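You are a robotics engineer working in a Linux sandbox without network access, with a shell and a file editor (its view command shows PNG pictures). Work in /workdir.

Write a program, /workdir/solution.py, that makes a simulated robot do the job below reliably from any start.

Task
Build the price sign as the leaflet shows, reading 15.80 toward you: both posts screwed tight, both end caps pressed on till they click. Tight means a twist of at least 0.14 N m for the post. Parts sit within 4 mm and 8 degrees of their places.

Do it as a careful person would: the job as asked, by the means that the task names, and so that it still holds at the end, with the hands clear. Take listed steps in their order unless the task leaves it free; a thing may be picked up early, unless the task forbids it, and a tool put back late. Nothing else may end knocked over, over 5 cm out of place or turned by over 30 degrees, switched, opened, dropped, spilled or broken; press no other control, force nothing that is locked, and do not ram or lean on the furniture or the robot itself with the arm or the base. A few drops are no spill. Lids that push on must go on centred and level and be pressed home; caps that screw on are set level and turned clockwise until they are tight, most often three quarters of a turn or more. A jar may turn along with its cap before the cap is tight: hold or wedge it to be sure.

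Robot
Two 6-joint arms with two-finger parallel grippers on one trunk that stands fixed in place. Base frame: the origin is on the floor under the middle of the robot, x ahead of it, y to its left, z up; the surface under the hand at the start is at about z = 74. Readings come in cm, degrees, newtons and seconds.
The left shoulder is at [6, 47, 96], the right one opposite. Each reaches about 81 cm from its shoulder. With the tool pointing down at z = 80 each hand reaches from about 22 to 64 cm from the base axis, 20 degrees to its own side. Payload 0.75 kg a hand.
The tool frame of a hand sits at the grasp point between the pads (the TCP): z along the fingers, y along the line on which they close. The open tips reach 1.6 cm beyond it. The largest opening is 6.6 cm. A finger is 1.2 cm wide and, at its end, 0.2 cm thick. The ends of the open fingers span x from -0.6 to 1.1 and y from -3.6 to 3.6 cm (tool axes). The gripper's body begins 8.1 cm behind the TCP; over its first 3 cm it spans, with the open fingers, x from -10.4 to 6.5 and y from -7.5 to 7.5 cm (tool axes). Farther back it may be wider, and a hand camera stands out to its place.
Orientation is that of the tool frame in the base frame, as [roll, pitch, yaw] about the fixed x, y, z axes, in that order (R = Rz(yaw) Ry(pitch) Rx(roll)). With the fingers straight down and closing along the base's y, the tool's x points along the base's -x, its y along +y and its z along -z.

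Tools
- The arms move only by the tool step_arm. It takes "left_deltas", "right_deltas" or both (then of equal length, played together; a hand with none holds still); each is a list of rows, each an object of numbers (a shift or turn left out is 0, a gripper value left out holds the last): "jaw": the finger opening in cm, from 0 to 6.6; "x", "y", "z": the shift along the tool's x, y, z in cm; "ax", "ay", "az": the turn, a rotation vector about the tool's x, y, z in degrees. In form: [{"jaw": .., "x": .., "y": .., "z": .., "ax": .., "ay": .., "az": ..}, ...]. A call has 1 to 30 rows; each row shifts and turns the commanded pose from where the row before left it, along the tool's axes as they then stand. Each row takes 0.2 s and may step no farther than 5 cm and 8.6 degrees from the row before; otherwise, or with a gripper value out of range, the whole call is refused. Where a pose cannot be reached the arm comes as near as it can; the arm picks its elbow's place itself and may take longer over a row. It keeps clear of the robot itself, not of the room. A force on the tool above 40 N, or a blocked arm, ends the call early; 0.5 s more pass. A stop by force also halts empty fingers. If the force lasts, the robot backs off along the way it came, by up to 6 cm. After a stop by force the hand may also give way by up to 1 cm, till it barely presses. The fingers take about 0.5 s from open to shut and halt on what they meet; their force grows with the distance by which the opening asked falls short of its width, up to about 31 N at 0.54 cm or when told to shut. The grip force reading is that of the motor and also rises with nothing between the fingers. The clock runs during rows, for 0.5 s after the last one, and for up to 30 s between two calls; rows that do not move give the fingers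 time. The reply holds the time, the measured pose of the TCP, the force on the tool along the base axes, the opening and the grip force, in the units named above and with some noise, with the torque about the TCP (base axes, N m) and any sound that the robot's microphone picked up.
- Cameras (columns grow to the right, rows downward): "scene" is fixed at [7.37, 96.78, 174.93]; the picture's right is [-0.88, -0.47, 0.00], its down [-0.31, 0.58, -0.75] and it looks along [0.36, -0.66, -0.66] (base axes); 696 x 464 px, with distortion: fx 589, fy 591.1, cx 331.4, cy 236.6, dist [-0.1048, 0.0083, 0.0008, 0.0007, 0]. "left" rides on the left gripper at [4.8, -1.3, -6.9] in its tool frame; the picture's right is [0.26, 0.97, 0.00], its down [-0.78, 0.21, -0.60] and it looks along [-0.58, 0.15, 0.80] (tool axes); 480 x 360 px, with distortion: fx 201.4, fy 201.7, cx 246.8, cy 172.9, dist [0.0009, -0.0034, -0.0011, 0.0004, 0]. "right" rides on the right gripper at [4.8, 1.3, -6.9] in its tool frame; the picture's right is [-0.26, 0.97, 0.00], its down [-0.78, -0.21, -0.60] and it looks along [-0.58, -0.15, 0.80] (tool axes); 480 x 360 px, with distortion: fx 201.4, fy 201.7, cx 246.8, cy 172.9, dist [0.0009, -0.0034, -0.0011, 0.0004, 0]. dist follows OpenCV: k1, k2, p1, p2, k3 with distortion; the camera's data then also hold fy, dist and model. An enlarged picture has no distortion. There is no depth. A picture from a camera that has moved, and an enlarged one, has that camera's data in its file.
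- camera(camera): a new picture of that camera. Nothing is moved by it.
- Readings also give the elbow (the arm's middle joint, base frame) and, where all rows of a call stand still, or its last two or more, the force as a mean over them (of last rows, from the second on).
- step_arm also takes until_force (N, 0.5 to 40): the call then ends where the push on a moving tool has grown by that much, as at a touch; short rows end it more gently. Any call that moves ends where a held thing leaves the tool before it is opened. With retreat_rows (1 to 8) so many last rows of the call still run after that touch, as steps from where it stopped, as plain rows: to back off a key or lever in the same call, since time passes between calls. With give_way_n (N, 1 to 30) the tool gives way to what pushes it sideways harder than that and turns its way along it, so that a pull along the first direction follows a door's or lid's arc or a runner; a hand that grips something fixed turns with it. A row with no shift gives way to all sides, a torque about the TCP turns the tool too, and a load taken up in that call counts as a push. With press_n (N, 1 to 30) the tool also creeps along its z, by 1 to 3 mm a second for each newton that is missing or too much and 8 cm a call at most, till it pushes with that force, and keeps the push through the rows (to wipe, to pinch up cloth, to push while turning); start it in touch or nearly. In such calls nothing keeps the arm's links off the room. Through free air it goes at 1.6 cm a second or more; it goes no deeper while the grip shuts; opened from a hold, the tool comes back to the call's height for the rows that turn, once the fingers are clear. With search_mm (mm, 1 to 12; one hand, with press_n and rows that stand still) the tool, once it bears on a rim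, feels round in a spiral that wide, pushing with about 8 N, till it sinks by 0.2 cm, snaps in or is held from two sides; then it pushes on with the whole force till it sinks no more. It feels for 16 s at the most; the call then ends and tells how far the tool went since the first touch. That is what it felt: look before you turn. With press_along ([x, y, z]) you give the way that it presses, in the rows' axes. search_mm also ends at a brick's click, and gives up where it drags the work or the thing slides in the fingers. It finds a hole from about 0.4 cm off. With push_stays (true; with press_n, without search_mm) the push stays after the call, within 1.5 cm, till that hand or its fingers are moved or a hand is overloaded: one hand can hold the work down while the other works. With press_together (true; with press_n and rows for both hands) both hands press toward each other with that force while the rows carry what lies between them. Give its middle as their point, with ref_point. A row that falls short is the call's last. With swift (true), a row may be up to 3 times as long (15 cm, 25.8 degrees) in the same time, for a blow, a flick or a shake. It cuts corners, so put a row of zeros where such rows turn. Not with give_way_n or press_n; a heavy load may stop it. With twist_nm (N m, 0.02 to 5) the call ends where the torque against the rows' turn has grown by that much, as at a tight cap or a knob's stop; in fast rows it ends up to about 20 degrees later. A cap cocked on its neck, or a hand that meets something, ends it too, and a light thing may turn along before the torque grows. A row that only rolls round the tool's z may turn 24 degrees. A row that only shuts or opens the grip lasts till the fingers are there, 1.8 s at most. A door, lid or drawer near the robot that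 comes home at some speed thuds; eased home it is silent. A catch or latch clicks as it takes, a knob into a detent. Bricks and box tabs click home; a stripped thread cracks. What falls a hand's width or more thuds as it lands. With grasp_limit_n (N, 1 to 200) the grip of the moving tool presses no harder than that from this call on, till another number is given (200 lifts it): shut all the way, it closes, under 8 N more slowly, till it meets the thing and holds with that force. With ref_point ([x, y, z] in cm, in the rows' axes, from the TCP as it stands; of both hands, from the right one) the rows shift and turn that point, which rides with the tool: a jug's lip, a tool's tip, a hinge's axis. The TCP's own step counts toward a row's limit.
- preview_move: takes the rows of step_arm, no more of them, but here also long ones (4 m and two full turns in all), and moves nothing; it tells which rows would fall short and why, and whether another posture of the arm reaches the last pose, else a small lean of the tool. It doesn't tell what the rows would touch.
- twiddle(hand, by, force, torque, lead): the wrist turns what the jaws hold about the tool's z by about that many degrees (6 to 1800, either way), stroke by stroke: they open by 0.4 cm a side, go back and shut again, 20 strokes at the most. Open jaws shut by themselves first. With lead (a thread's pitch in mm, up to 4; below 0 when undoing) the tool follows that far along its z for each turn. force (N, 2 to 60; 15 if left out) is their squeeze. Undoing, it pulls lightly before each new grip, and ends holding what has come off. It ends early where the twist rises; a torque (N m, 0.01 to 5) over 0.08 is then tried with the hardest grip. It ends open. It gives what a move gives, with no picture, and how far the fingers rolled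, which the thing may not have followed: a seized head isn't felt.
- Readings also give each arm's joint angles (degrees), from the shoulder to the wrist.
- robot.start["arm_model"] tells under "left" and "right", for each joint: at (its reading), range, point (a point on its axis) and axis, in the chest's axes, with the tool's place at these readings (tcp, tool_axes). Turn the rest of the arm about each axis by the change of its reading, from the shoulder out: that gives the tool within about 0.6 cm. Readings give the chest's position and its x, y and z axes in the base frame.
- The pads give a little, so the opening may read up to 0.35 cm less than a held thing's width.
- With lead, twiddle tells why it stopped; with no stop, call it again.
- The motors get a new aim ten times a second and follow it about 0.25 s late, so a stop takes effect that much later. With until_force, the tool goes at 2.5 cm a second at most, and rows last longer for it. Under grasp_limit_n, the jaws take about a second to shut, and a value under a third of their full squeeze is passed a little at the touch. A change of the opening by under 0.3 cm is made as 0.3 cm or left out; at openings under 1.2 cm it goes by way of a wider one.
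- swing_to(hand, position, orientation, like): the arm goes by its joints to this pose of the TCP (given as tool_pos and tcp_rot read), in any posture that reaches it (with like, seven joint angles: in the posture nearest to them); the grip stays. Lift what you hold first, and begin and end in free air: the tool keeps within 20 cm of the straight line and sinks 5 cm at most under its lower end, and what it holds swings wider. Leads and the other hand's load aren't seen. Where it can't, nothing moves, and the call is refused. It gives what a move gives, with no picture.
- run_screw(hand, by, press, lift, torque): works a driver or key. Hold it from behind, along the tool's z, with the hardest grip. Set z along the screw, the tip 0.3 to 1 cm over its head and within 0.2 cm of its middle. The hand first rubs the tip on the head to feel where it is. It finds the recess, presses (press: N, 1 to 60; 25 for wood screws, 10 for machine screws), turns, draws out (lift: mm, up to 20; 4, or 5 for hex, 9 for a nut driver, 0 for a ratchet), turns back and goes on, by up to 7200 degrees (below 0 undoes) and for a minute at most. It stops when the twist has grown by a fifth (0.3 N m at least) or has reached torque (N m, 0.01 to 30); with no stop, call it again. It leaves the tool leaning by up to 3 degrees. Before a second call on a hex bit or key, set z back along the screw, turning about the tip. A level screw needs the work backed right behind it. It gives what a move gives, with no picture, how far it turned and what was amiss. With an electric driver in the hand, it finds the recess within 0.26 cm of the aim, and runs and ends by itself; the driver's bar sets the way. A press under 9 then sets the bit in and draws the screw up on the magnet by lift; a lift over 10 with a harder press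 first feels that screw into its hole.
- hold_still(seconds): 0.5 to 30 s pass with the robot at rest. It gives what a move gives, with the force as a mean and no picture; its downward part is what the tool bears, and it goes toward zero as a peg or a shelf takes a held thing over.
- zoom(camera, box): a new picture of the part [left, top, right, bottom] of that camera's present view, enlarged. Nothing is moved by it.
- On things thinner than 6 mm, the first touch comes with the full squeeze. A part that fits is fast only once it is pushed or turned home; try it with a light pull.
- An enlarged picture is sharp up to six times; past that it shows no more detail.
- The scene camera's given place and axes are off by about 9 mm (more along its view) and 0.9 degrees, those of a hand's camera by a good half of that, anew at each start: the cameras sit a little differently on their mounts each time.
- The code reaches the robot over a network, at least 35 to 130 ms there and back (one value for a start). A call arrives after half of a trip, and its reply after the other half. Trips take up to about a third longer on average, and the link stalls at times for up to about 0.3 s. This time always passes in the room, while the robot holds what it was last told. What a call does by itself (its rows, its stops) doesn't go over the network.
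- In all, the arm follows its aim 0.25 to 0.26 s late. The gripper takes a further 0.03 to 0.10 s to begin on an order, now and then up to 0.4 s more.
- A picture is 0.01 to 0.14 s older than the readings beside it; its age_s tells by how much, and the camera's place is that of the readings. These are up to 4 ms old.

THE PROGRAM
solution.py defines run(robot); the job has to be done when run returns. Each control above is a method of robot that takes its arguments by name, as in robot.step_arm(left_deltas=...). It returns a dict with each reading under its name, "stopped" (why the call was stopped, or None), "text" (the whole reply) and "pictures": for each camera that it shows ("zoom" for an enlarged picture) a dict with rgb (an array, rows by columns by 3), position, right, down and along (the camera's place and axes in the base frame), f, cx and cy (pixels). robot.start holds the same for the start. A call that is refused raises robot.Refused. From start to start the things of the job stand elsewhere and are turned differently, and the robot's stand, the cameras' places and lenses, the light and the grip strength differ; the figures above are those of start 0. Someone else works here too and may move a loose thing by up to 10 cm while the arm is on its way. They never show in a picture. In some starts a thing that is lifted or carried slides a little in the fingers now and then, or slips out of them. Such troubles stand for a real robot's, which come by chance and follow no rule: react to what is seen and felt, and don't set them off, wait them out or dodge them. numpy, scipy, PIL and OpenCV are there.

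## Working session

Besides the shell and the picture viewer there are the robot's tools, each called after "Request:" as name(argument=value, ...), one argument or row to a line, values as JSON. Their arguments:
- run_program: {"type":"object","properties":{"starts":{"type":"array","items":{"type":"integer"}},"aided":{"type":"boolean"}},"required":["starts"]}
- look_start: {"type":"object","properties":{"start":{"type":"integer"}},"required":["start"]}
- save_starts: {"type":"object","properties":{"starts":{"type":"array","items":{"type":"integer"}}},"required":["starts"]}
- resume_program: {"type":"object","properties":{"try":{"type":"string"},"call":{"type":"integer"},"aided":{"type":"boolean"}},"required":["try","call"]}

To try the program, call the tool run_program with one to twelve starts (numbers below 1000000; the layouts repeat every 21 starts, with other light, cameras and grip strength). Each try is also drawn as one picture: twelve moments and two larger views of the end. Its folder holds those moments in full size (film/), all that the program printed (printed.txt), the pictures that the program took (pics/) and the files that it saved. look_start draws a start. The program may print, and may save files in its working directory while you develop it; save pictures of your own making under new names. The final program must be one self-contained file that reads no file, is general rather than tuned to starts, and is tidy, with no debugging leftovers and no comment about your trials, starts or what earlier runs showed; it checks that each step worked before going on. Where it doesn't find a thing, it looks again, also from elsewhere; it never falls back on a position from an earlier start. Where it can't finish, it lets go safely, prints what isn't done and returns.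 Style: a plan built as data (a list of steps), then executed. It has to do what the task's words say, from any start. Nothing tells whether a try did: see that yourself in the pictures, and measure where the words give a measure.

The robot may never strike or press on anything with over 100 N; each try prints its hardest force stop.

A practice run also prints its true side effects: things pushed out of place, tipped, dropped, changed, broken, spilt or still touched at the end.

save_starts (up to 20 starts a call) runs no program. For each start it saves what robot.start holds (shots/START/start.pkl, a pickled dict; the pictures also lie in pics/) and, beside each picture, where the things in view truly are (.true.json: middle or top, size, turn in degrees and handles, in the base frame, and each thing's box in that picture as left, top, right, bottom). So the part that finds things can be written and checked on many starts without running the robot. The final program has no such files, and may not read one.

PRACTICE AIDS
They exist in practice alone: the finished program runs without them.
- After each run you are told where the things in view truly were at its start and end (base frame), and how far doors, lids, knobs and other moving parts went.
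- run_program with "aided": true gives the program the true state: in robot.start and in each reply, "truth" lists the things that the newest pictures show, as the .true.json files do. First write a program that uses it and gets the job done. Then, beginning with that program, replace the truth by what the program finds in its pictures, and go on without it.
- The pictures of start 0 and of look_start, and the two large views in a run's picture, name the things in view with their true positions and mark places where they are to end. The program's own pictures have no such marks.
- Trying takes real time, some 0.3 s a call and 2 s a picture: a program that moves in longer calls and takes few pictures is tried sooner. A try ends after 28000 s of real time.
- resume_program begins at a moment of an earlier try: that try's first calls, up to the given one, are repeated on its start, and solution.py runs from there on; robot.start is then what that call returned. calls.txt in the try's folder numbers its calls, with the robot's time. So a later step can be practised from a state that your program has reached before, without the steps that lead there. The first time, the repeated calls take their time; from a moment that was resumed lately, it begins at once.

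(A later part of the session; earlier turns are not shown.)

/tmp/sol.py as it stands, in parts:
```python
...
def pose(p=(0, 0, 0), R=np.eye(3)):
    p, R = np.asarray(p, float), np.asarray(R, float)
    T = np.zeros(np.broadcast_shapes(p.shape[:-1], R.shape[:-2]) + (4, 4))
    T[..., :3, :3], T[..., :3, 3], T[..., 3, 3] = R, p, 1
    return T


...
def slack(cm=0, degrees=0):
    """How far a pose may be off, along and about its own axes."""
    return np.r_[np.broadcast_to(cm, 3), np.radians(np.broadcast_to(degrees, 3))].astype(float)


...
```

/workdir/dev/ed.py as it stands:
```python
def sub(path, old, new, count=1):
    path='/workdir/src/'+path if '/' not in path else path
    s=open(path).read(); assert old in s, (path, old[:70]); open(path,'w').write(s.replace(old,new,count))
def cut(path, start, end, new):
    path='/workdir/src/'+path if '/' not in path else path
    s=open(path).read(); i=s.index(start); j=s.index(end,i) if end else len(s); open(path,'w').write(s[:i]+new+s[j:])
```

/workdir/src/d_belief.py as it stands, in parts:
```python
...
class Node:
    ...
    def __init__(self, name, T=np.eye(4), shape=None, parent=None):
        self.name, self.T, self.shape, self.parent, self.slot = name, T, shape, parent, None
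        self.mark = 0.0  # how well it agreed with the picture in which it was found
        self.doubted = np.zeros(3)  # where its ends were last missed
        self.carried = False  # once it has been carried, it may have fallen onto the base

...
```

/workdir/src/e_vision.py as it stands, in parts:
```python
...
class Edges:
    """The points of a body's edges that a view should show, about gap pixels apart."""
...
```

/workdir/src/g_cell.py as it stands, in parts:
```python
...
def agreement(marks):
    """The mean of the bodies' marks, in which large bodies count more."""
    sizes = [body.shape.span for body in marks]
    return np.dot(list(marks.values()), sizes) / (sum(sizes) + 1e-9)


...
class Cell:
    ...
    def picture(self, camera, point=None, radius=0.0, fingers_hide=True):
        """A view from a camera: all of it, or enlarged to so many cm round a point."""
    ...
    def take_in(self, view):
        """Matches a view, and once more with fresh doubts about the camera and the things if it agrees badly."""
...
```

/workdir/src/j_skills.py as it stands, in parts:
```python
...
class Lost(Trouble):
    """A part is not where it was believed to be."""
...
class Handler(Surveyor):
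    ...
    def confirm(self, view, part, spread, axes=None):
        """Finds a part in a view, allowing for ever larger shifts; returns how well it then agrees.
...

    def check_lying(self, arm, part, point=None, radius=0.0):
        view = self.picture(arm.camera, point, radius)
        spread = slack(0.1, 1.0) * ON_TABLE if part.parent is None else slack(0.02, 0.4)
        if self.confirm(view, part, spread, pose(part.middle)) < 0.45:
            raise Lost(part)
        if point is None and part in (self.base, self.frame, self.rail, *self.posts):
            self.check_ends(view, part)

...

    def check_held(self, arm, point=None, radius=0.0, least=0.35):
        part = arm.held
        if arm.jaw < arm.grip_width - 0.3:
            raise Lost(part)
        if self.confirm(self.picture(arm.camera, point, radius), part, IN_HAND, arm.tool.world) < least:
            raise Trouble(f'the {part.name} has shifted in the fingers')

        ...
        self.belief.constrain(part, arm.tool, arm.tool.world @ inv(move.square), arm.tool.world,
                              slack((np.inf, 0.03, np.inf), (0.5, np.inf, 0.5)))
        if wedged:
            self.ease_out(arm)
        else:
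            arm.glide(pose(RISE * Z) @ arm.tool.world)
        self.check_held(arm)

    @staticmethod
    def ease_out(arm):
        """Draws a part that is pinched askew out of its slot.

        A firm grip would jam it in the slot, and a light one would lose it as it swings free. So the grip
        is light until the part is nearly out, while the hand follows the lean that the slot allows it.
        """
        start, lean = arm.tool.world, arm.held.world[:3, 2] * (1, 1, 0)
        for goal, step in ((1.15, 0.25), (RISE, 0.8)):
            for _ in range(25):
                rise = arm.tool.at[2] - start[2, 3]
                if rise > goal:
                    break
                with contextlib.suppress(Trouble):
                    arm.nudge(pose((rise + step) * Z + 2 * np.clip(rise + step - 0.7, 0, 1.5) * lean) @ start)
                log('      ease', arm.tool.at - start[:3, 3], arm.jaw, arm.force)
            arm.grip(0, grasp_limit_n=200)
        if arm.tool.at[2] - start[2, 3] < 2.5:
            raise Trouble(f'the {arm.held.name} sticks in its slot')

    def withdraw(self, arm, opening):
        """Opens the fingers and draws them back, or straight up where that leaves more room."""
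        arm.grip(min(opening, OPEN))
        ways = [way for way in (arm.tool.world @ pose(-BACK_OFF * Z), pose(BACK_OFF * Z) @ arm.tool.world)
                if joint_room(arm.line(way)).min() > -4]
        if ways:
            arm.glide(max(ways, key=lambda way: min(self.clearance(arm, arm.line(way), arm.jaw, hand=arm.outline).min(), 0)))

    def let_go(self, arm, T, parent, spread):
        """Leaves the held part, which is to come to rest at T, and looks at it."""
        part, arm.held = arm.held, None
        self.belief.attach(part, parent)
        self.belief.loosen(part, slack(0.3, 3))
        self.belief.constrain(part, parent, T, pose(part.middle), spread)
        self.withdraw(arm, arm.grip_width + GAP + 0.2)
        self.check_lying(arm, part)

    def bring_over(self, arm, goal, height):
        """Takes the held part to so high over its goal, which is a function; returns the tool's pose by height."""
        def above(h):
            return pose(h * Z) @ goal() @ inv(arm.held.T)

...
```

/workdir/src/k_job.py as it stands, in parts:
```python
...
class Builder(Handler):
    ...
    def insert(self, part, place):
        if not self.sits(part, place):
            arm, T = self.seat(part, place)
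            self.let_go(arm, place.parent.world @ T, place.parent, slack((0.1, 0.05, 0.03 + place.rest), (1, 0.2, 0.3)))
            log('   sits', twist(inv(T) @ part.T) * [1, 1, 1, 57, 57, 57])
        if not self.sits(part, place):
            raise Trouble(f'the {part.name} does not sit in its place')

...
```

```bash
cd /workdir; python3 - <<'E'
import sys; sys.path.insert(0,'dev')
from ed import *
cut('j_skills.py','    def check_lying(self','    def check_held(self','''    @staticmethod
    def doubt(part):
        """Gives up a part that shows poorly as lost, unless it has been found anew just where it showed so before."""
        if np.linalg.norm(part.middle - part.doubted) > 1:
            part.doubted = part.middle
            raise Lost(part)

    def check_lying(self, arm, part, point=None, radius=0.0):
        view = self.picture(arm.camera, point, radius)
        spread = slack(0.1, 1.0) * ON_TABLE if part.parent is None else slack(0.02, 0.4)
        mark = self.confirm(view, part, spread, pose(part.middle))
        if mark < 0.15:
            raise Lost(part)
        if mark < 0.45:
            self.doubt(part)
        if point is None and part in (self.base, self.frame, self.rail, *self.posts):
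            self.check_ends(view, part)

    def check_ends(self, view, part):
        """Looks for a part's ends, since its sides still fit when it has been pushed along its length."""
        def ends_in(view):
            edges = Edges(view, part, self.things, 3.0, 3000)
            log('      ends', part.name, view.camera.name, (edges.crosswise & edges.outer).sum(), edges.agreement(edges.crosswise))
            return edges.agreement(edges.crosswise)

        marks = [ends_in(view)]
        if (marks[0] or 0) < 0.6:
            view = self.picture(self.scene, part.middle, 0.55 * part.shape.span + 3)
            self.take_in(view)
            marks.append(ends_in(view))
        if max((mark for mark in marks if mark is not None), default=1) < 0.35:
            self.doubt(part)

''')
sub('d_belief.py','# where its ends were last missed','# where it last showed poorly')
E
cat src/d_belief.py | head -40; cat dev/summ.sh; cat dev/build.py; cat solution.py; dev/summ.sh 053 | cut -c1-200 | head -80
```

```text
from c_kinematics import *
# ---------------------------------------------------------------- what is believed of the world

class Node:
    """A pose, in the base frame or on another node, with or without a shape."""

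    def __init__(self, name, T=np.eye(4), shape=None, parent=None):
        self.name, self.T, self.shape, self.parent, self.slot = name, T, shape, parent, None
        self.mark = 0.0  # how well it agreed with the picture in which it was found
        self.doubted = np.zeros(3)  # where it last showed poorly
        self.carried = False  # once it has been carried, it may have fallen onto the base

    @property
    def world(self):
        return self.T if self.parent is None else self.parent.world @ self.T

    @property
    def at(self):
        return self.world[:3, 3]

    @property
    def middle(self):
        return apply(self.world, self.shape.middle)

    def rides_on(self, other):
        return self is other or self.parent is not None and self.parent.rides_on(other)

    def own_rates(self):
        return adjoint(self.world)

    def shift(self, step):
        self.T = self.T @ untwist(step)


class Linkage(Node):
    """The end of an arm: its joint readings, corrected for each joint's offset and its sag under load."""

    def __init__(self, chain, parent):
        super().__init__('linkage', parent=parent)
        self.chain, self.errors, self.q = chain, np.zeros(12), np.zeros(6)
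#!/bin/bash
# summary of a run's logs
for d in /workdir/runs/$1_start*; do echo "== ${d##*/} $(grep '## end' $d/log.txt)"; grep -E "^!!|heard|stopped in|blocked" $d/log.txt | grep -v "held thing left\|snap" | sed -e "s/(the reading.*//" | cut -c1-${2:-150} | uniq -c | head -${3:-14}; done
"""src/*.py -> one tidy file"""
import ast, glob, re, sys
out=[]
for f in sorted(glob.glob('/workdir/src/[a-k]_*.py')):
    L=[l for l in open(f).read().rstrip('\n').split('\n')]
    if not f.endswith('a_geometry.py'):
        while L[0].startswith(('from ','import ')): L.pop(0)
        L=['','']+L
    out+=[l for l in L if not re.match(r'\s*(if [^:]*: )?log\(',l) and not l.rstrip().endswith('# dev')]
s='\n'.join(out)+'\n'
s=s.replace('import itertools\n','import contextlib\nimport functools\nimport itertools\n',1)
s=s.replace('from scipy.spatial.transform','from scipy.optimize import linear_sum_assignment\nfrom scipy.sparse.csgraph import shortest_path\nfrom scipy.spatial import ConvexHull\nfrom scipy.spatial.transform',1)
ast.parse(s); assert 'log(' not in s
open(sys.argv[1] if len(sys.argv)>1 else '/workdir/solution.py','w').write(s)
print(len(s.split('\n')),'lines; longest',max(map(len,s.split('\n'))))
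import sys; sys.path.insert(0,'/workdir/dev')
from drive import *
def run(robot):
    drive(robot)
== 053_start328 ## end call 1045 cpu 124 wall 1660
      1   [256 step_arm] {} stopped in row 6 (left hand): the arm was blocked; the commanded pose is now the measured  | ['time_s: 394.0', 'stops so far: 1']
== 053_start329 ## end call 1169 cpu 97 wall 1696
      1   [280 step_arm] {} stopped in row 5 (left hand): the arm was blocked; the commanded pose is now the measured  | ['time_s: 420.4', 'stops so far: 1']
      1   [322 step_arm] {} stopped in row 6 (left hand): the arm was blocked; the commanded pose is now the measured  | ['time_s: 471.3', 'stops so far: 2']
== 053_start330 ## end call 1174 cpu 134 wall 1841
      1 !! TROUBLE lay the right post ready : the right post is not where it was
      1   [262 step_arm] {} stopped in row 5 (left hand): the arm was blocked; the commanded pose is now the measured  | ['time_s: 405.1', 'stops so far: 1']
== 053_start331 ## end call 1034 cpu 128 wall 1587
      1   [238 step_arm] {} stopped in row 6 (left hand): the force on the tool passed its limit at 40 N 
== 053_start332 ## end call 1085 cpu 109 wall 1598
      1 !! TROUBLE lay the right post ready : the right post is not where it was
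== 053_start333 ## end call 351 cpu 209 wall 993
     10 !! TROUBLE lay the left post ready : the left post is not where it was
      1 !! GAVE UP
== 053_start334 ## end call 1081 cpu 106 wall 1645
      1   [273 step_arm] {} stopped in row 3 (left hand): the arm was blocked; the commanded pose is now the measured  | ['time_s: 436.2', 'stops so far: 1']
      1   [288 step_arm] {} stopped in row 6 (left hand): the arm was blocked; the commanded pose is now the measured  | ['time_s: 452.7', 'stops so far: 2']
      1   [327 step_arm] {} stopped in row 5 (left hand): the arm was blocked; the commanded pose is now the measured  | ['time_s: 503.3', 'stops so far: 3']
== 053_start336 ## end call 1044 cpu 125 wall 1584
== 053_start337 ## end call 1333 cpu 129 wall 1994
      1 !! TROUBLE lay the left cap ready : the left cap is not where it was
      1 !! TROUBLE lay the right post ready : the right post is not where it was
      1   [348 step_arm] {} stopped in row 4 (left hand): the arm was blocked; the commanded pose is now the measured  | ['time_s: 550.3', 'stops so far: 1']
      1   [1245 step_arm] {} stopped in row 1 (right hand): the force on the tool passed its limit at 40 N 
      1   [1247 step_arm] {} stopped in row 1 (right hand): the force on the tool passed its limit at 40 N 
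      1   [1249 step_arm] {} stopped in row 1 (right hand): the force on the tool passed its limit at 40 N 
      1 !! TROUBLE seat the card : the card sticks in its slot
== 053_start338 ## end call 1157 cpu 125 wall 1781
      1   [278 step_arm] {} stopped in row 5 (left hand): the arm was blocked; the commanded pose is now the measured  | ['time_s: 438.2', 'stops so far: 1']
== 053_start339 ## end call 604 cpu 213 wall 1269
      1 !! TROUBLE lay the left post ready : the left post is not where it was
      1   [328 step_arm] {} stopped in row 5 (right hand): the arm was blocked; the commanded pose is now the measured | ['time_s: 511.9', 'stops so far: 1']
      1   [409 swing_to] {'hand': 'right', 'position': [25.700827454621248, -34.48273449853768, 81.63256047891412], 'like': [15.167935511683933, 21.2043128302
      2 !! TROUBLE lay the right post ready : not found: right post
      7 !! TROUBLE lay the right post ready : the right post is out of reach
      1 !! GAVE UP
== 053_start340 ## end call 1047 cpu 120 wall 1684
      1   [255 step_arm] {} stopped in row 5 (left hand): the arm was blocked; the commanded pose is now the measured  | ['time_s: 423.1', 'stops so far: 1']
      1   [273 step_arm] {} stopped in row 4 (left hand): the arm was blocked; the commanded pose is now the measured  | ['time_s: 446.7', 'stops so far: 2']
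      1   [292 step_arm] {} stopped in row 5 (left hand): the arm was blocked; the commanded pose is now the measured  | ['time_s: 471.9', 'stops so far: 3']
```

```bash
cd /workdir; grep -B7 -A4 "the arm was blocked" runs/053_start334/log.txt | grep -v "^  v" | cut -c1-170; echo; grep -B12 -A12 "\[1245 step" runs/053_start337/log.txt | cut -c1-190
```

```text
      ends base left 12 0.9743364651997884
   grip y [ 0.69  0.72 -0.  ] z [ 0.36 -0.35 -0.87] q [39. 53. 66.  5. 30. -6.]
   drag [0. 0. 0.] 7.0 [-13.7  10.9   5.1] 0.7
   drag [-0.39 -0.18  0.03] 7.451727766208521 [29.3  0.7 -1.8] 0.74
   drag [-1.57 -0.39  0.03] 7.911879745697917 [32.4  3.  -1.5] 0.74
   drag [-2.68 -0.56  0.05] 8.708494513194765 [35.8  5.4 -3.9] 0.74
  [273 step_arm] {} stopped in row 3 (left hand): the arm was blocked; the commanded pose is now the measured  | ['time_s: 436.2', 'stops so far: 1']
--
      ends base left 42 0.9935174172832852
   grip y [ 0.64  0.77 -0.  ] z [ 0.38 -0.32 -0.87] q [42. 49. 74. -2. 26.  7.]
   drag [0. 0. 0.] 7.0 [-13.7  14.4   5.1] 0.74
   drag [-0.31 -0.17  0.01] 7.12163429422948 [25.8  3.8 -3. ] 0.74
   drag [-0.92 -0.22  0.03] 7.5868440274544895 [34.7  3.6 -4.1] 0.74
  [288 step_arm] {} stopped in row 6 (left hand): the arm was blocked; the commanded pose is now the measured  | ['time_s: 452.7', 'stops so far: 2']
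--
   drag [0. 0. 0.] 7.0 [-10.1   9.    5.2] 0.74
   drag [-0.72 -0.3   0.01] 7.106211144098154 [23.8 -1.3  1.2] 0.74
   drag [-2.47 -0.78  0.01] 7.327944970718619 [27.7 -5.7 -4.5] 0.74
   drag [-4.46 -1.4   0.01] 7.450492489653342 [23.5  0.1  0.3] 0.74
   drag [-5.54 -1.64 -0.03] 7.065918565001368 [25.9  4.1  0.5] 0.74
   drag [-6.69 -1.81  0.  ] 7.124098657898131 [28.6  3.2 -1.2] 0.74
   drag [-7.76 -1.94 -0.02] 6.843213994167357 [32.4  4.3 -2.5] 0.74
  [327 step_arm] {} stopped in row 5 (left hand): the arm was blocked; the commanded pose is now the measured  | ['time_s: 503.3', 'stops so far: 3']
      ends base left 46 0.9879882024682086
  pull left 9.0 [-11.95  -4.28  -0.03] pred err [ 0.05 -0.32 -0.   -0.   -0.    2.09] [40.01  6.05 74.04] -91.52009883363775

      ease [-0.2  -0.02  0.09] 1.29 [-10.2  -2.7  -6.5]
      ease [0.08 0.23 0.49] 1.43 [22.2  7.2 -5.7]
      ease [-0.2   0.05  0.3 ] 1.29 [ 5.7  3.4 -6.2]
      ease [-0.26  0.01  0.48] 1.23 [-10.1  -2.4  -5.5]
      ease [-0.18  0.02  0.54] 1.23 [12.4  4.2 -5.9]
      ease [-0.13 -0.    0.56] 1.29 [20.   7.4 -6.4]
      ease [-0.23 -0.03  0.56] 1.23 [ 7.   3.7 -9.3]
      ease [-0.22 -0.08  0.58] 1.2 [-2.8  0.8 -6.7]
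      ease [-0.21 -0.07  0.7 ] 1.23 [13.   4.5 -7.5]
      ease [-0.19  0.04  0.76] 1.23 [25.6  6.7 -7.3]
      ease [-0.29  0.11  0.99] 1.2 [28.3  7.3 -7.9]
      ease [-0.44  0.21  1.3 ] 1.09 [26.9  7.  -8. ]
  [1245 step_arm] {} stopped in row 1 (right hand): the force on the tool passed its limit at 40 N (the reading | ['time_s: 1594.3', 'stops so far: 2, the hardest at 40 N']
      ease [-0.85  0.61  1.35] 0.84 [-4.  -0.9 -1.4]
  [1247 step_arm] {} stopped in row 1 (right hand): the force on the tool passed its limit at 40 N (the reading | ['time_s: 1596.3', 'stops so far: 3, the hardest at 40 N']
      ease [-0.9   0.56  1.39] 0.81 [-7.4 -1.7 -1.5]
  [1249 step_arm] {} stopped in row 1 (right hand): the force on the tool passed its limit at 40 N (the reading | ['time_s: 1598.2', 'stops so far: 4, the hardest at 40 N']
      ease [-1.01  0.51  1.49] 0.78 [-4.  -0.6 -1.8]
      ease [-1.09  0.46  1.53] 0.76 [ 33.6  13.9 -13. ]
      ease [-1.15  0.4   1.55] 0.73 [27.  10.  -5.5]
      ease [-1.47  0.37  1.63] 0.59 [17.   7.1 -0.8]
      ease [-1.61  0.33  1.66] 0.56 [-5.3  2.  -3.4]
      ease [-1.63  0.29  1.82] 0.56 [-19.7  -2.9  -2.4]
      ease [-1.44  0.24  1.94] 0.64 [6.9 5.4 0.3]
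      ease [-1.62  0.24  1.49] 0.59 [13.3  5.6 -2.4]
```

```bash
cd /workdir; python3 dev/build.py; python3 -m pyflakes solution.py 2>&1 | head; python3 -c "import solution; print('ok')"; grep -n "open(\|pickle\|truth\|import " solution.py | head -20; md5sum solution.py; cp solution.py dev/built_v9.py
```

```text
2379 lines; longest 141
python3.13: No module named pyflakes
ok
7:import contextlib
8:import functools
9:import itertools
10:from collections import namedtuple
12:import cv2
13:import numpy as np
14:from scipy.optimize import linear_sum_assignment
15:from scipy.sparse.csgraph import shortest_path
16:from scipy.spatial import ConvexHull
17:from scipy.spatial.transform import Rotation
a28daee2fa60cf3b572c283fed5ab36a  solution.py
```

Request:
run_program(
  starts=[333,1000,1001,1002,1003,1004,1005,1006,1007,1008,1009,1010],
  aided=false,
)

```text
start 333: the program ran to its end; ended at 1504 s after 1140 calls; force stops 0; side effects: none; picture: runs/054_start333/film.png
truly, at the start (base frame, cm): sign frame middle [29.2, -12.6, 79.5], turned -98.0 degrees; figure one tile middle [46.5, 36.9, 77.6], turned -90.0 degrees; figure five tile middle [53.5, 47.7, 77.6], turned -90.0 degrees; point tile middle [46.5, 42.3, 77.6], turned -90.0 degrees; figure eight tile middle [46.5, 53.1, 77.6], turned -90.0 degrees; figure zero tile middle [53.5, 53.1, 77.6], turned -90.0 degrees; top rail middle [53.9, -20.4, 75.4], turned -91.0 degrees; offer card middle [59.0, -15.0, 78.1], turned -90.0 degrees; post middle [40.2, 12.8, 75.2], turned -51.0 degrees; post middle [25.4, 3.6, 75.2], turned -117.0 degrees; end cap middle [45.3, 23.3, 75.1], turned -2.0 degrees; end cap middle [47.3, -5.3, 75.1], turned 160.0 degrees; figure nine tile middle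 [53.5, 36.9, 77.6], turned -90.0 degrees; sign base middle [55.0, 15.0, 75.2], turned -90.0 degrees; figure six tile middle [53.5, 42.3, 77.6], turned -90.0 degrees; figure three tile middle [46.5, 47.7, 77.6], turned -90.0 degrees
truly, at the end (base frame, cm): sign frame middle [35.9, 5.5, 89.0], turned -87.0 degrees; figure one tile middle [35.6, 11.9, 88.7], turned -87.0 degrees; point tile middle [36.0, 3.4, 88.7], turned -87.0 degrees; figure eight tile middle [36.2, -1.0, 88.7], turned -87.0 degrees; top rail middle [35.9, 5.6, 93.3], turned -87.0 degrees; offer card middle [35.9, 5.6, 97.1], turned -87.0 degrees; post middle [35.5, 14.5, 80.2], turned 152.0 degrees; post middle [36.4, -3.5, 80.2], turned -78.0 degrees; end cap middle [35.3, 19.1, 94.4], turned -42.0 degrees; end cap middle [36.5, -8.1, 94.4], turned -132.0 degrees
Trying to lay the left post ready: the left post is not where it was
The sign is built.

start 1000: the program ran to its end; ended at 1400 s after 1146 calls; force stops 0; side effects: none; picture: runs/054_start1000/film.png
truly, at the start (base frame, cm): sign frame middle [34.2, -18.3, 79.5], turned 90.0 degrees; figure one tile middle [46.5, 31.9, 77.6], turned -90.0 degrees; figure five tile middle [53.5, 42.7, 77.6], turned -90.0 degrees; point tile middle [46.5, 37.3, 77.6], turned -90.0 degrees; figure eight tile middle [46.5, 48.1, 77.6], turned -90.0 degrees; figure zero tile middle [53.5, 48.1, 77.6], turned -90.0 degrees; top rail middle [52.5, -23.7, 75.4], turned -93.0 degrees; offer card middle [59.0, -20.0, 78.1], turned -90.0 degrees; post middle [39.0, 15.7, 75.2], turned 173.0 degrees; post middle [43.4, -7.2, 75.2], turned 138.0 degrees; end cap middle [40.2, 31.5, 75.1], turned -167.0 degrees; end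 cap middle [32.0, 9.3, 75.1], turned -67.0 degrees; sign base middle [55.0, 10.0, 75.2], turned -90.0 degrees; figure nine tile middle [53.5, 31.9, 77.6], turned -90.0 degrees; figure six tile middle [53.5, 37.3, 77.6], turned -90.0 degrees; figure three tile middle [46.5, 42.7, 77.6], turned -90.0 degrees
truly, at the end (base frame, cm): sign frame middle [35.2, 3.6, 89.0], turned -88.0 degrees; figure one tile middle [35.0, 10.0, 88.7], turned -88.0 degrees; figure five tile middle [35.1, 5.7, 88.7], turned -88.0 degrees; point tile middle [35.3, 1.4, 88.7], turned -88.0 degrees; figure eight tile middle [35.4, -2.8, 88.7], turned -88.0 degrees; figure zero tile middle [35.5, -7.2, 88.7], turned -88.0 degrees; top rail middle [35.3, 3.6, 93.3], turned -88.0 degrees; offer card middle [35.3, 3.6, 97.1], turned -88.0 degrees; post middle [34.9, 12.6, 80.2], turned 154.0 degrees; post middle [35.5, -5.4, 80.2], turned -58.0 degrees; end cap middle [34.8, 17.2, 94.4], turned 33.0 degrees; end cap middle [35.6, -10.0, 94.4], turned 2.0 degrees
The sign is built.

start 1001: the program ran to its end; ended at 1440 s after 1189 calls; force stops 5, the hardest at 44 N; side effects: none; picture: runs/054_start1001/film.png
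truly, at the start (base frame, cm): sign frame middle [50.2, -22.9, 79.5], turned 94.0 degrees; figure one tile middle [56.5, 31.9, 77.6], turned -90.0 degrees; figure five tile middle [63.5, 42.7, 77.6], turned -90.0 degrees; point tile middle [56.5, 37.3, 77.6], turned -90.0 degrees; figure eight tile middle [56.5, 48.1, 77.6], turned -90.0 degrees; figure zero tile middle [63.5, 48.1, 77.6], turned -90.0 degrees; top rail middle [61.1, -22.7, 75.4], turned -88.0 degrees; offer card middle [69.0, -20.0, 78.1], turned -90.0 degrees; post middle [38.4, 42.7, 75.2], turned 50.0 degrees; post middle [48.5, 3.0, 75.2], turned 64.0 degrees; end cap middle [47.8, 17.0, 75.1], turned 159.0 degrees; end cap middle [55.8, 18.0, 75.1], turned 27.0 degrees
truly, at the end (base frame, cm): sign frame middle [35.9, 4.3, 89.0], turned -92.0 degrees; figure one tile middle [36.2, 10.7, 88.7], turned -92.0 degrees; figure five tile middle [36.0, 6.4, 88.7], turned -92.0 degrees; point tile middle [35.9, 2.1, 88.7], turned -92.0 degrees; figure eight tile middle [35.7, -2.1, 88.7], turned -92.0 degrees; figure zero tile middle [35.5, -6.5, 88.7], turned -92.0 degrees; top rail middle [35.9, 4.3, 93.3], turned -92.0 degrees; offer card middle [36.0, 5.0, 97.8], turned -92.0 degrees; post middle [36.3, 13.2, 80.2], turned 52.0 degrees; post middle [35.6, -4.7, 80.2], turned 12.0 degrees; end cap middle [35.4, -9.3, 94.4], turned 9.0 degrees; end cap middle [36.4, 17.9, 94.4], turned 155.0 degrees
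Trying to seat the tile "0": the left arm cannot reach that pose
The sign is built.

start 1002: the program ran to its end; ended at 1396 s after 1117 calls; force stops 0; side effects: none; picture: runs/054_start1002/film.png
truly, at the start (base frame, cm): sign frame middle [38.1, -23.9, 79.5], turned -103.0 degrees; figure one tile middle [46.5, 31.9, 77.6], turned -90.0 degrees; figure five tile middle [53.5, 42.7, 77.6], turned -90.0 degrees; point tile middle [46.5, 37.3, 77.6], turned -90.0 degrees; figure eight tile middle [46.5, 48.1, 77.6], turned -90.0 degrees; figure zero tile middle [53.5, 48.1, 77.6], turned -90.0 degrees; top rail middle [46.8, -20.6, 75.4], turned -92.0 degrees; offer card middle [59.0, -20.0, 78.1], turned -90.0 degrees; post middle [69.8, 12.6, 75.2], turned 42.0 degrees; post middle [35.1, 5.6, 75.2], turned 10.0 degrees; end cap middle [40.4, 18.8, 75.1], turned 157.0 degrees; end cap middle [36.7, 10.9, 75.1], turned -16.0 degrees; figure nine tile middle [53.5, 31.9, 77.6], turned -90.0 degrees; sign base middle [55.0, 10.0, 75.2], turned -90.0 degrees; figure six tile middle [53.5, 37.3, 77.6], turned -90.0 degrees; figure three tile middle [46.5, 42.7, 77.6], turned -90.0 degrees
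truly, at the end (base frame, cm): sign frame middle [34.5, 4.0, 89.0], turned -86.0 degrees; figure one tile middle [34.0, 10.4, 88.7], turned -86.0 degrees; figure five tile middle [34.3, 6.1, 88.7], turned -86.0 degrees; point tile middle [34.7, 1.8, 88.7], turned -86.0 degrees; figure eight tile middle [35.0, -2.5, 88.7], turned -86.0 degrees; figure zero tile middle [35.2, -6.8, 88.7], turned -86.0 degrees; top rail middle [34.5, 4.0, 93.3], turned -86.0 degrees; offer card middle [34.5, 4.0, 97.1], turned -86.0 degrees; post middle [33.9, 13.0, 80.2], turned -102.0 degrees; post middle [35.1, -5.0, 80.2], turned 169.0 degrees; end cap middle [33.6, 17.5, 94.4], turned -64.0 degrees; end cap middle [35.4, -9.6, 94.4], turned -42.0 degrees; figure three tile middle [46.5, 42.7, 77.6], turned -90.0 degrees
The sign is built.

start 1003: the program ran to its end; ended at 1298 s after 1034 calls; force stops 0; side effects: none; picture: runs/054_start1003/film.png
truly, at the start (base frame, cm): sign frame middle [34.9, -25.9, 79.5], turned 159.0 degrees; figure one tile middle [51.5, 16.9, 77.6], turned -90.0 degrees; figure five tile middle [58.5, 27.7, 77.6], turned -90.0 degrees; point tile middle [51.5, 22.3, 77.6], turned -90.0 degrees; figure eight tile middle [51.5, 33.1, 77.6], turned -90.0 degrees; figure zero tile middle [58.5, 33.1, 77.6], turned -90.0 degrees; top rail middle [57.8, -43.0, 75.4], turned 87.0 degrees; offer card middle [64.0, -35.0, 78.1], turned -90.0 degrees; post middle [59.1, 11.5, 75.2], turned 176.0 degrees; post middle [42.3, -1.0, 75.2], turned -120.0 degrees; end cap middle [69.9, 12.5, 75.1], turned 81.0 degrees; end cap middle [46.7, -15.2, 75.1], turned -7.0 degrees; figure nine tile middle [58.5, 16.9, 77.6], turned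 -90.0 degrees; figure three tile middle [51.5, 27.7, 77.6], turned -90.0 degrees; sign base middle [60.0, -5.0, 75.2], turned -90.0 degrees; figure six tile middle [58.5, 22.3, 77.6], turned -90.0 degrees
truly, at the end (base frame, cm): sign frame middle [36.1, 3.7, 89.0], turned -88.0 degrees; figure one tile middle [35.9, 10.2, 88.7], turned -88.0 degrees; figure five tile middle [36.1, 5.8, 88.7], turned -88.0 degrees; point tile middle [36.3, 1.5, 88.7], turned -88.0 degrees; figure eight tile middle [36.4, -2.7, 88.7], turned -88.0 degrees; figure zero tile middle [36.6, -7.0, 88.7], turned -88.0 degrees; top rail middle [36.1, 3.8, 93.3], turned 92.0 degrees; offer card middle [36.1, 3.8, 97.1], turned -88.0 degrees; post middle [35.8, 12.7, 80.2], turned 14.0 degrees; post middle [36.5, -5.3, 80.2], turned 49.0 degrees; end cap middle [35.6, 17.3, 94.4], turned 60.0 degrees; end cap middle [36.6, -9.9, 94.4], turned 10.0 degrees
The sign is built.

start 1004: the program ran to its end; ended at 1319 s after 1035 calls; force stops 0; side effects: none; picture: runs/054_start1004/film.png
truly, at the start (base frame, cm): sign frame middle [42.1, -25.5, 79.5], turned -64.0 degrees; figure one tile middle [51.5, 26.9, 77.6], turned -90.0 degrees; figure five tile middle [58.5, 37.7, 77.6], turned -90.0 degrees; point tile middle [51.5, 32.3, 77.6], turned -90.0 degrees; figure eight tile middle [51.5, 43.1, 77.6], turned -90.0 degrees; figure zero tile middle [58.5, 43.1, 77.6], turned -90.0 degrees; top rail middle [57.0, -34.2, 75.4], turned -97.0 degrees; offer card middle [64.0, -25.0, 78.1], turned -90.0 degrees; post middle [65.2, 39.3, 75.3], turned -60.0 degrees; post middle [39.6, 0.5, 75.2], turned 37.0 degrees; end cap middle [44.3, 22.4, 75.1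], turned 56.0 degrees; end cap middle [48.8, -8.7, 75.1], turned 60.0 degrees; sign base middle [60.0, 5.0, 75.2], turned -90.0 degrees; figure nine tile middle [58.5, 26.9, 77.6], turned -90.0 degrees; figure three tile middle [51.5, 37.7, 77.6], turned -90.0 degrees; figure six tile middle [58.5, 32.3, 77.6], turned -90.0 degrees
truly, at the end (base frame, cm): sign frame middle [36.1, 4.4, 89.0], turned -88.0 degrees; figure one tile middle [36.0, 10.8, 88.7], turned -88.0 degrees; figure five tile middle [36.1, 6.5, 88.7], turned -88.0 degrees; point tile middle [36.2, 2.2, 88.7], turned -88.0 degrees; figure eight tile middle [36.3, -2.1, 88.7], turned -88.0 degrees; figure zero tile middle [36.5, -6.3, 88.7], turned -89.0 degrees; top rail middle [36.1, 4.4, 93.3], turned -88.0 degrees; offer card middle [36.1, 4.3, 97.1], turned -88.0 degrees; post middle [35.8, 13.4, 80.2], turned 76.0 degrees; post middle [36.4, -4.6, 80.2], turned 76.0 degrees; end cap middle [35.7, 18.0, 94.4], turned -22.0 degrees; end cap middle [36.5, -9.2, 94.4], turned 87.0 degrees
The sign is built.

start 1005: the program ran to its end; ended at 1386 s after 1099 calls; force stops 0; side effects: none; picture: runs/054_start1005/film.png
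truly, at the start (base frame, cm): sign frame middle [29.2, -12.6, 79.5], turned -98.0 degrees; figure one tile middle [46.5, 36.9, 77.6], turned -90.0 degrees; figure five tile middle [53.5, 47.7, 77.6], turned -90.0 degrees; point tile middle [46.5, 42.3, 77.6], turned -90.0 degrees; figure eight tile middle [46.5, 53.1, 77.6], turned -90.0 degrees; figure zero tile middle [53.5, 53.1, 77.6], turned -90.0 degrees; top rail middle [53.9, -20.4, 75.4], turned -91.0 degrees; offer card middle [59.0, -15.0, 78.1], turned -90.0 degrees; post middle [40.2, 12.8, 75.2], turned -51.0 degrees; post middle [25.4, 3.6, 75.2], turned -117.0 degrees; end cap middle [45.3, 23.3, 75.1], turned -2.0 degrees; end cap middle [47.3, -5.3, 75.1], turned 160.0 degrees; figure nine tile middle [53.5, 36.9, 77.6], turned -90.0 degrees; sign base middle [55.0, 15.0, 75.2], turned -90.0 degrees; figure six tile middle [53.5, 42.3, 77.6], turned -90.0 degrees; figure three tile middle [46.5, 47.7, 77.6], turned -90.0 degrees
truly, at the end (base frame, cm): sign frame middle [35.1, 3.5, 89.0], turned -87.0 degrees; figure one tile middle [34.8, 9.9, 88.7], turned -87.0 degrees; figure five tile middle [35.0, 5.6, 88.7], turned -87.0 degrees; point tile middle [35.3, 1.3, 88.7], turned -87.0 degrees; figure eight tile middle [35.5, -3.0, 88.7], turned -87.0 degrees; figure zero tile middle [35.8, -7.3, 88.7], turned -87.0 degrees; top rail middle [35.1, 3.5, 93.3], turned -87.0 degrees; offer card middle [35.1, 3.6, 97.1], turned -87.0 degrees; post middle [34.7, 12.4, 80.2], turned 168.0 degrees; post middle [35.7, -5.5, 80.2], turned -63.0 degrees; end cap middle [34.4, 17.0, 94.4], turned 45.0 degrees; end cap middle [35.9, -10.1, 94.4], turned 148.0 degrees; figure three tile middle [46.5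, 47.7, 77.6], turned -90.0 degrees; figure six tile middle [53.5, 42.3, 77.6], turned -90.0 degrees; figure nine tile middle [53.5, 36.9, 77.6], turned -90.0 degrees
Trying to lay the left cap ready: the left cap is not where it was
The sign is built.

start 1006: the program ran to its end; ended at 1318 s after 1091 calls; force stops 0; side effects: none; picture: runs/054_start1006/film.png
truly, at the start (base frame, cm): sign frame middle [32.9, -12.3, 79.5], turned -153.0 degrees; figure one tile middle [46.5, 36.9, 77.6], turned -90.0 degrees; figure five tile middle [53.5, 47.7, 77.6], turned -90.0 degrees; point tile middle [46.5, 42.3, 77.6], turned -90.0 degrees; figure eight tile middle [46.5, 53.1, 77.6], turned -90.0 degrees; figure zero tile middle [53.5, 53.1, 77.6], turned -90.0 degrees; top rail middle [50.8, -20.8, 75.4], turned -94.0 degrees; offer card middle [59.0, -15.0, 78.1], turned -90.0 degrees; post middle [34.3, 32.2, 75.2], turned 58.0 degrees; post middle [34.5, 11.2, 75.2], turned 84.0 degrees; end cap middle [42.5, 14.2, 75.1], turned -156.0 degrees; end cap middle [45.3, 7.1, 75.1], turned -118.0 degrees; sign base middle [55.0, 15.0, 75.2], turned -90.0 degrees; figure nine tile middle [53.5, 36.9, 77.6], turned -90.0 degrees; figure six tile middle [53.5, 42.3, 77.6], turned -90.0 degrees; figure three tile middle [46.5, 47.7, 77.6], turned -90.0 degrees
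truly, at the end (base frame, cm): sign frame middle [35.7, 3.9, 89.0], turned -85.0 degrees; figure one tile middle [35.2, 10.3, 88.7], turned -85.0 degrees; figure five tile middle [35.6, 6.0, 88.7], turned -85.0 degrees; point tile middle [35.9, 1.8, 88.7], turned -85.0 degrees; figure eight tile middle [36.3, -2.5, 88.7], turned -85.0 degrees; figure zero tile middle [36.6, -6.8, 88.7], turned -85.0 degrees; top rail middle [35.7, 4.0, 93.3], turned -85.0 degrees; offer card middle [35.8, 4.0, 97.1], turned -85.0 degrees; post middle [35.0, 12.9, 80.2], turned -100.0 degrees; post middle [36.5, -5.1, 80.2], turned 79.0 degrees; end cap middle [34.5, 17.5, 94.4], turned 166.0 degrees; end cap middle [36.9, -9.6, 94.4], turned -114.0 degrees
The sign is built.

start 1007: the program ran to its end; ended at 1316 s after 1083 calls; force stops 3, the hardest at 40 N; side effects: none; picture: runs/054_start1007/film.png
truly, at the start (base frame, cm): sign frame middle [34.9, -7.5, 79.5], turned -91.0 degrees; figure one tile middle [56.5, 31.9, 77.6], turned -90.0 degrees; figure five tile middle [63.5, 42.7, 77.6], turned -90.0 degrees; point tile middle [56.5, 37.3, 77.6], turned -90.0 degrees; figure eight tile middle [56.5, 48.1, 77.6], turned -90.0 degrees; figure zero tile middle [63.5, 48.1, 77.6], turned -90.0 degrees; top rail middle [46.1, -17.8, 75.4], turned 100.0 degrees; offer card middle [69.0, -20.0, 78.1], turned -90.0 degrees; post middle [45.4, 21.4, 75.2], turned -1.0 degrees; post middle [50.0, 5.2, 75.2], turned -130.0 degrees; end cap middle [49.5, 35.1, 75.1], turned 166.0 degrees; end cap middle [51.3, 12.8, 75.1], turned -37.0 degrees; figure nine tile middle [63.5, 31.9, 77.6], turned -90.0 degrees; figure three tile middle [56.5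, 42.7, 77.6], turned -90.0 degrees; sign base middle [65.0, 10.0, 75.2], turned -90.0 degrees; figure six tile middle [63.5, 37.3, 77.6], turned -90.0 degrees
truly, at the end (base frame, cm): sign frame middle [35.3, 3.4, 89.0], turned -86.0 degrees; figure one tile middle [34.8, 9.8, 88.7], turned -86.0 degrees; figure five tile middle [35.2, 5.6, 88.7], turned -86.0 degrees; point tile middle [35.5, 1.3, 88.7], turned -86.0 degrees; top rail middle [35.4, 3.5, 93.3], turned 94.0 degrees; offer card middle [35.4, 3.5, 97.1], turned -86.0 degrees; post middle [34.6, 12.3, 80.2], turned -20.0 degrees; post middle [36.0, -5.6, 80.2], turned 5.0 degrees; end cap middle [34.3, 17.0, 94.4], turned -134.0 degrees; end cap middle [36.4, -10.2, 94.4], turned 52.0 degrees; figure three tile middle [56.5, 42.7, 77.6], turned -90.0 degrees
The sign is built.

start 1008: the program ran to its end; ended at 1512 s after 1157 calls; force stops 4, the hardest at 40 N; side effects: none; picture: runs/054_start1008/film.png
truly, at the start (base frame, cm): sign frame middle [49.7, -29.2, 79.5], turned -86.0 degrees; figure one tile middle [51.5, 26.9, 77.6], turned -90.0 degrees; figure five tile middle [58.5, 37.7, 77.6], turned -90.0 degrees; point tile middle [51.5, 32.3, 77.6], turned -90.0 degrees; figure eight tile middle [51.5, 43.1, 77.6], turned -90.0 degrees; figure zero tile middle [58.5, 43.1, 77.6], turned -90.0 degrees; top rail middle [57.0, -29.0, 75.4], turned -96.0 degrees; offer card middle [64.0, -25.0, 78.1], turned -90.0 degrees; post middle [44.1, 11.6, 75.2], turned -101.0 degrees; post middle [69.8, -22.9, 75.2], turned -74.0 degrees; end cap middle [38.6, 8.8, 75.1], turned -174.0 degrees; end cap middle [40.0, -13.2, 75.1], turned 108.0 degrees; sign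 base middle [60.0, 5.0, 75.2], turned -90.0 degrees
truly, at the end (base frame, cm): sign frame middle [36.6, 3.9, 89.0], turned -88.0 degrees; figure one tile middle [36.4, 10.3, 88.7], turned -87.0 degrees; figure five tile middle [36.6, 6.1, 88.7], turned -88.0 degrees; point tile middle [36.8, 1.7, 88.7], turned -88.0 degrees; figure eight tile middle [36.9, -2.6, 88.7], turned -87.0 degrees; figure zero tile middle [37.1, -6.9, 88.7], turned -88.0 degrees; top rail middle [36.6, 3.9, 93.3], turned -88.0 degrees; offer card middle [36.7, 3.9, 97.1], turned -88.0 degrees; post middle [36.3, 12.9, 80.2], turned -59.0 degrees; post middle [37.0, -5.1, 80.2], turned -64.0 degrees; end cap middle [36.1, 17.5, 94.4], turned 0.0 degrees; end cap middle [37.2, -9.7, 94.4], turned -179.0 degrees
Trying to lay the left post ready: the left post is not where it was
Trying to seat the card: the right arm was stopped: stopped in row 5 (right hand): the force on the tool passed its limit at 40 N (the readings are from after the stop); the commanded pose is now the measured one
Trying to seat the card: the right arm was stopped: stopped in row 5 (right hand): the force on the tool passed its limit at 40 N (the readings are from after the stop); the commanded pose is now the measured one
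Trying to seat the card: the right arm was stopped: stopped in row 5 (right hand): the force on the tool passed its limit at 40 N (the readings are from after the stop); the commanded pose is now the measured one
The sign is built.

start 1009: the program ran to its end; ended at 1457 s after 1169 calls; force stops 7, the hardest at 40 N; side effects: none; picture: runs/054_start1009/film.png
truly, at the start (base frame, cm): sign frame middle [48.8, -20.1, 79.5], turned -68.0 degrees; figure one tile middle [56.5, 31.9, 77.6], turned -90.0 degrees; figure five tile middle [63.5, 42.7, 77.6], turned -90.0 degrees; point tile middle [56.5, 37.3, 77.6], turned -90.0 degrees; figure eight tile middle [56.5, 48.1, 77.6], turned -90.0 degrees; figure zero tile middle [63.5, 48.1, 77.6], turned -90.0 degrees; top rail middle [60.2, -21.3, 75.4], turned -85.0 degrees; offer card middle [69.0, -20.0, 78.1], turned -90.0 degrees; post middle [46.2, 44.2, 75.2], turned -129.0 degrees; post middle [50.4, 2.4, 75.2], turned -15.0 degrees; end cap middle [48.1, 21.6, 75.1], turned -46.0 degrees; end cap middle [53.8, 16.1, 75.1], turned 63.0 degrees; sign base middle [65.0, 10.0, 75.2], turned -90.0 degrees
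truly, at the end (base frame, cm): sign frame middle [36.0, 4.7, 89.0], turned -89.0 degrees; figure one tile middle [35.9, 11.1, 88.7], turned -89.0 degrees; figure five tile middle [35.9, 6.8, 88.7], turned -89.0 degrees; point tile middle [36.0, 2.5, 88.7], turned -89.0 degrees; figure eight tile middle [36.1, -1.8, 88.7], turned -89.0 degrees; figure zero tile middle [36.1, -6.1, 88.7], turned -89.0 degrees; top rail middle [36.0, 4.7, 93.3], turned -89.0 degrees; offer card middle [36.0, 4.8, 97.1], turned -89.0 degrees; post middle [35.9, 13.6, 80.2], turned -116.0 degrees; post middle [36.0, -4.4, 80.2], turned 10.0 degrees; end cap middle [35.8, 18.3, 94.4], turned -147.0 degrees; end cap middle [36.1, -8.9, 94.4], turned 42.0 degrees
The sign is built.

start 1010: the program ran to its end; ended at 1335 s after 1103 calls; force stops 0; side effects: none; picture: runs/054_start1010/film.png
truly, at the start (base frame, cm): sign frame middle [46.2, -29.7, 79.5], turned -92.0 degrees; figure one tile middle [56.5, 31.9, 77.6], turned -90.0 degrees; figure five tile middle [63.5, 42.7, 77.6], turned -90.0 degrees; point tile middle [56.5, 37.3, 77.6], turned -90.0 degrees; figure eight tile middle [56.5, 48.1, 77.6], turned -90.0 degrees; figure zero tile middle [63.5, 48.1, 77.6], turned -90.0 degrees; top rail middle [41.2, -7.8, 75.4], turned -16.0 degrees; offer card middle [69.0, -20.0, 78.1], turned -90.0 degrees; post middle [48.6, 22.7, 75.2], turned -95.0 degrees; post middle [51.9, 10.2, 75.2], turned -91.0 degrees; end cap middle [55.2, 19.8, 75.1], turned 157.0 degrees; end cap middle [46.1, 9.2, 75.1], turned -51.0 degrees; sign base middle [65.0, 10.0, 75.2], turned -90.0 degrees; figure nine tile middle [63.5, 31.9, 77.6], turned -90.0 degrees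; figure three tile middle [56.5, 42.7, 77.6], turned -90.0 degrees
truly, at the end (base frame, cm): sign frame middle [36.1, 4.3, 89.0], turned -92.0 degrees; figure one tile middle [36.3, 10.8, 88.7], turned -92.0 degrees; figure five tile middle [36.2, 6.4, 88.7], turned -92.0 degrees; point tile middle [36.1, 2.1, 88.7], turned -92.0 degrees; figure eight tile middle [35.9, -2.1, 88.7], turned -91.0 degrees; figure zero tile middle [35.8, -6.4, 88.7], turned -92.0 degrees; top rail middle [36.1, 4.4, 93.3], turned 88.0 degrees; offer card middle [36.1, 4.4, 97.1], turned -91.0 degrees; post middle [36.3, 13.3, 80.2], turned 57.0 degrees; post middle [35.8, -4.7, 80.2], turned -87.0 degrees; end cap middle [36.5, 17.9, 94.4], turned 68.0 degrees; end cap middle [35.7, -9.3, 94.4], turned -148.0 degrees
The sign is built.
```

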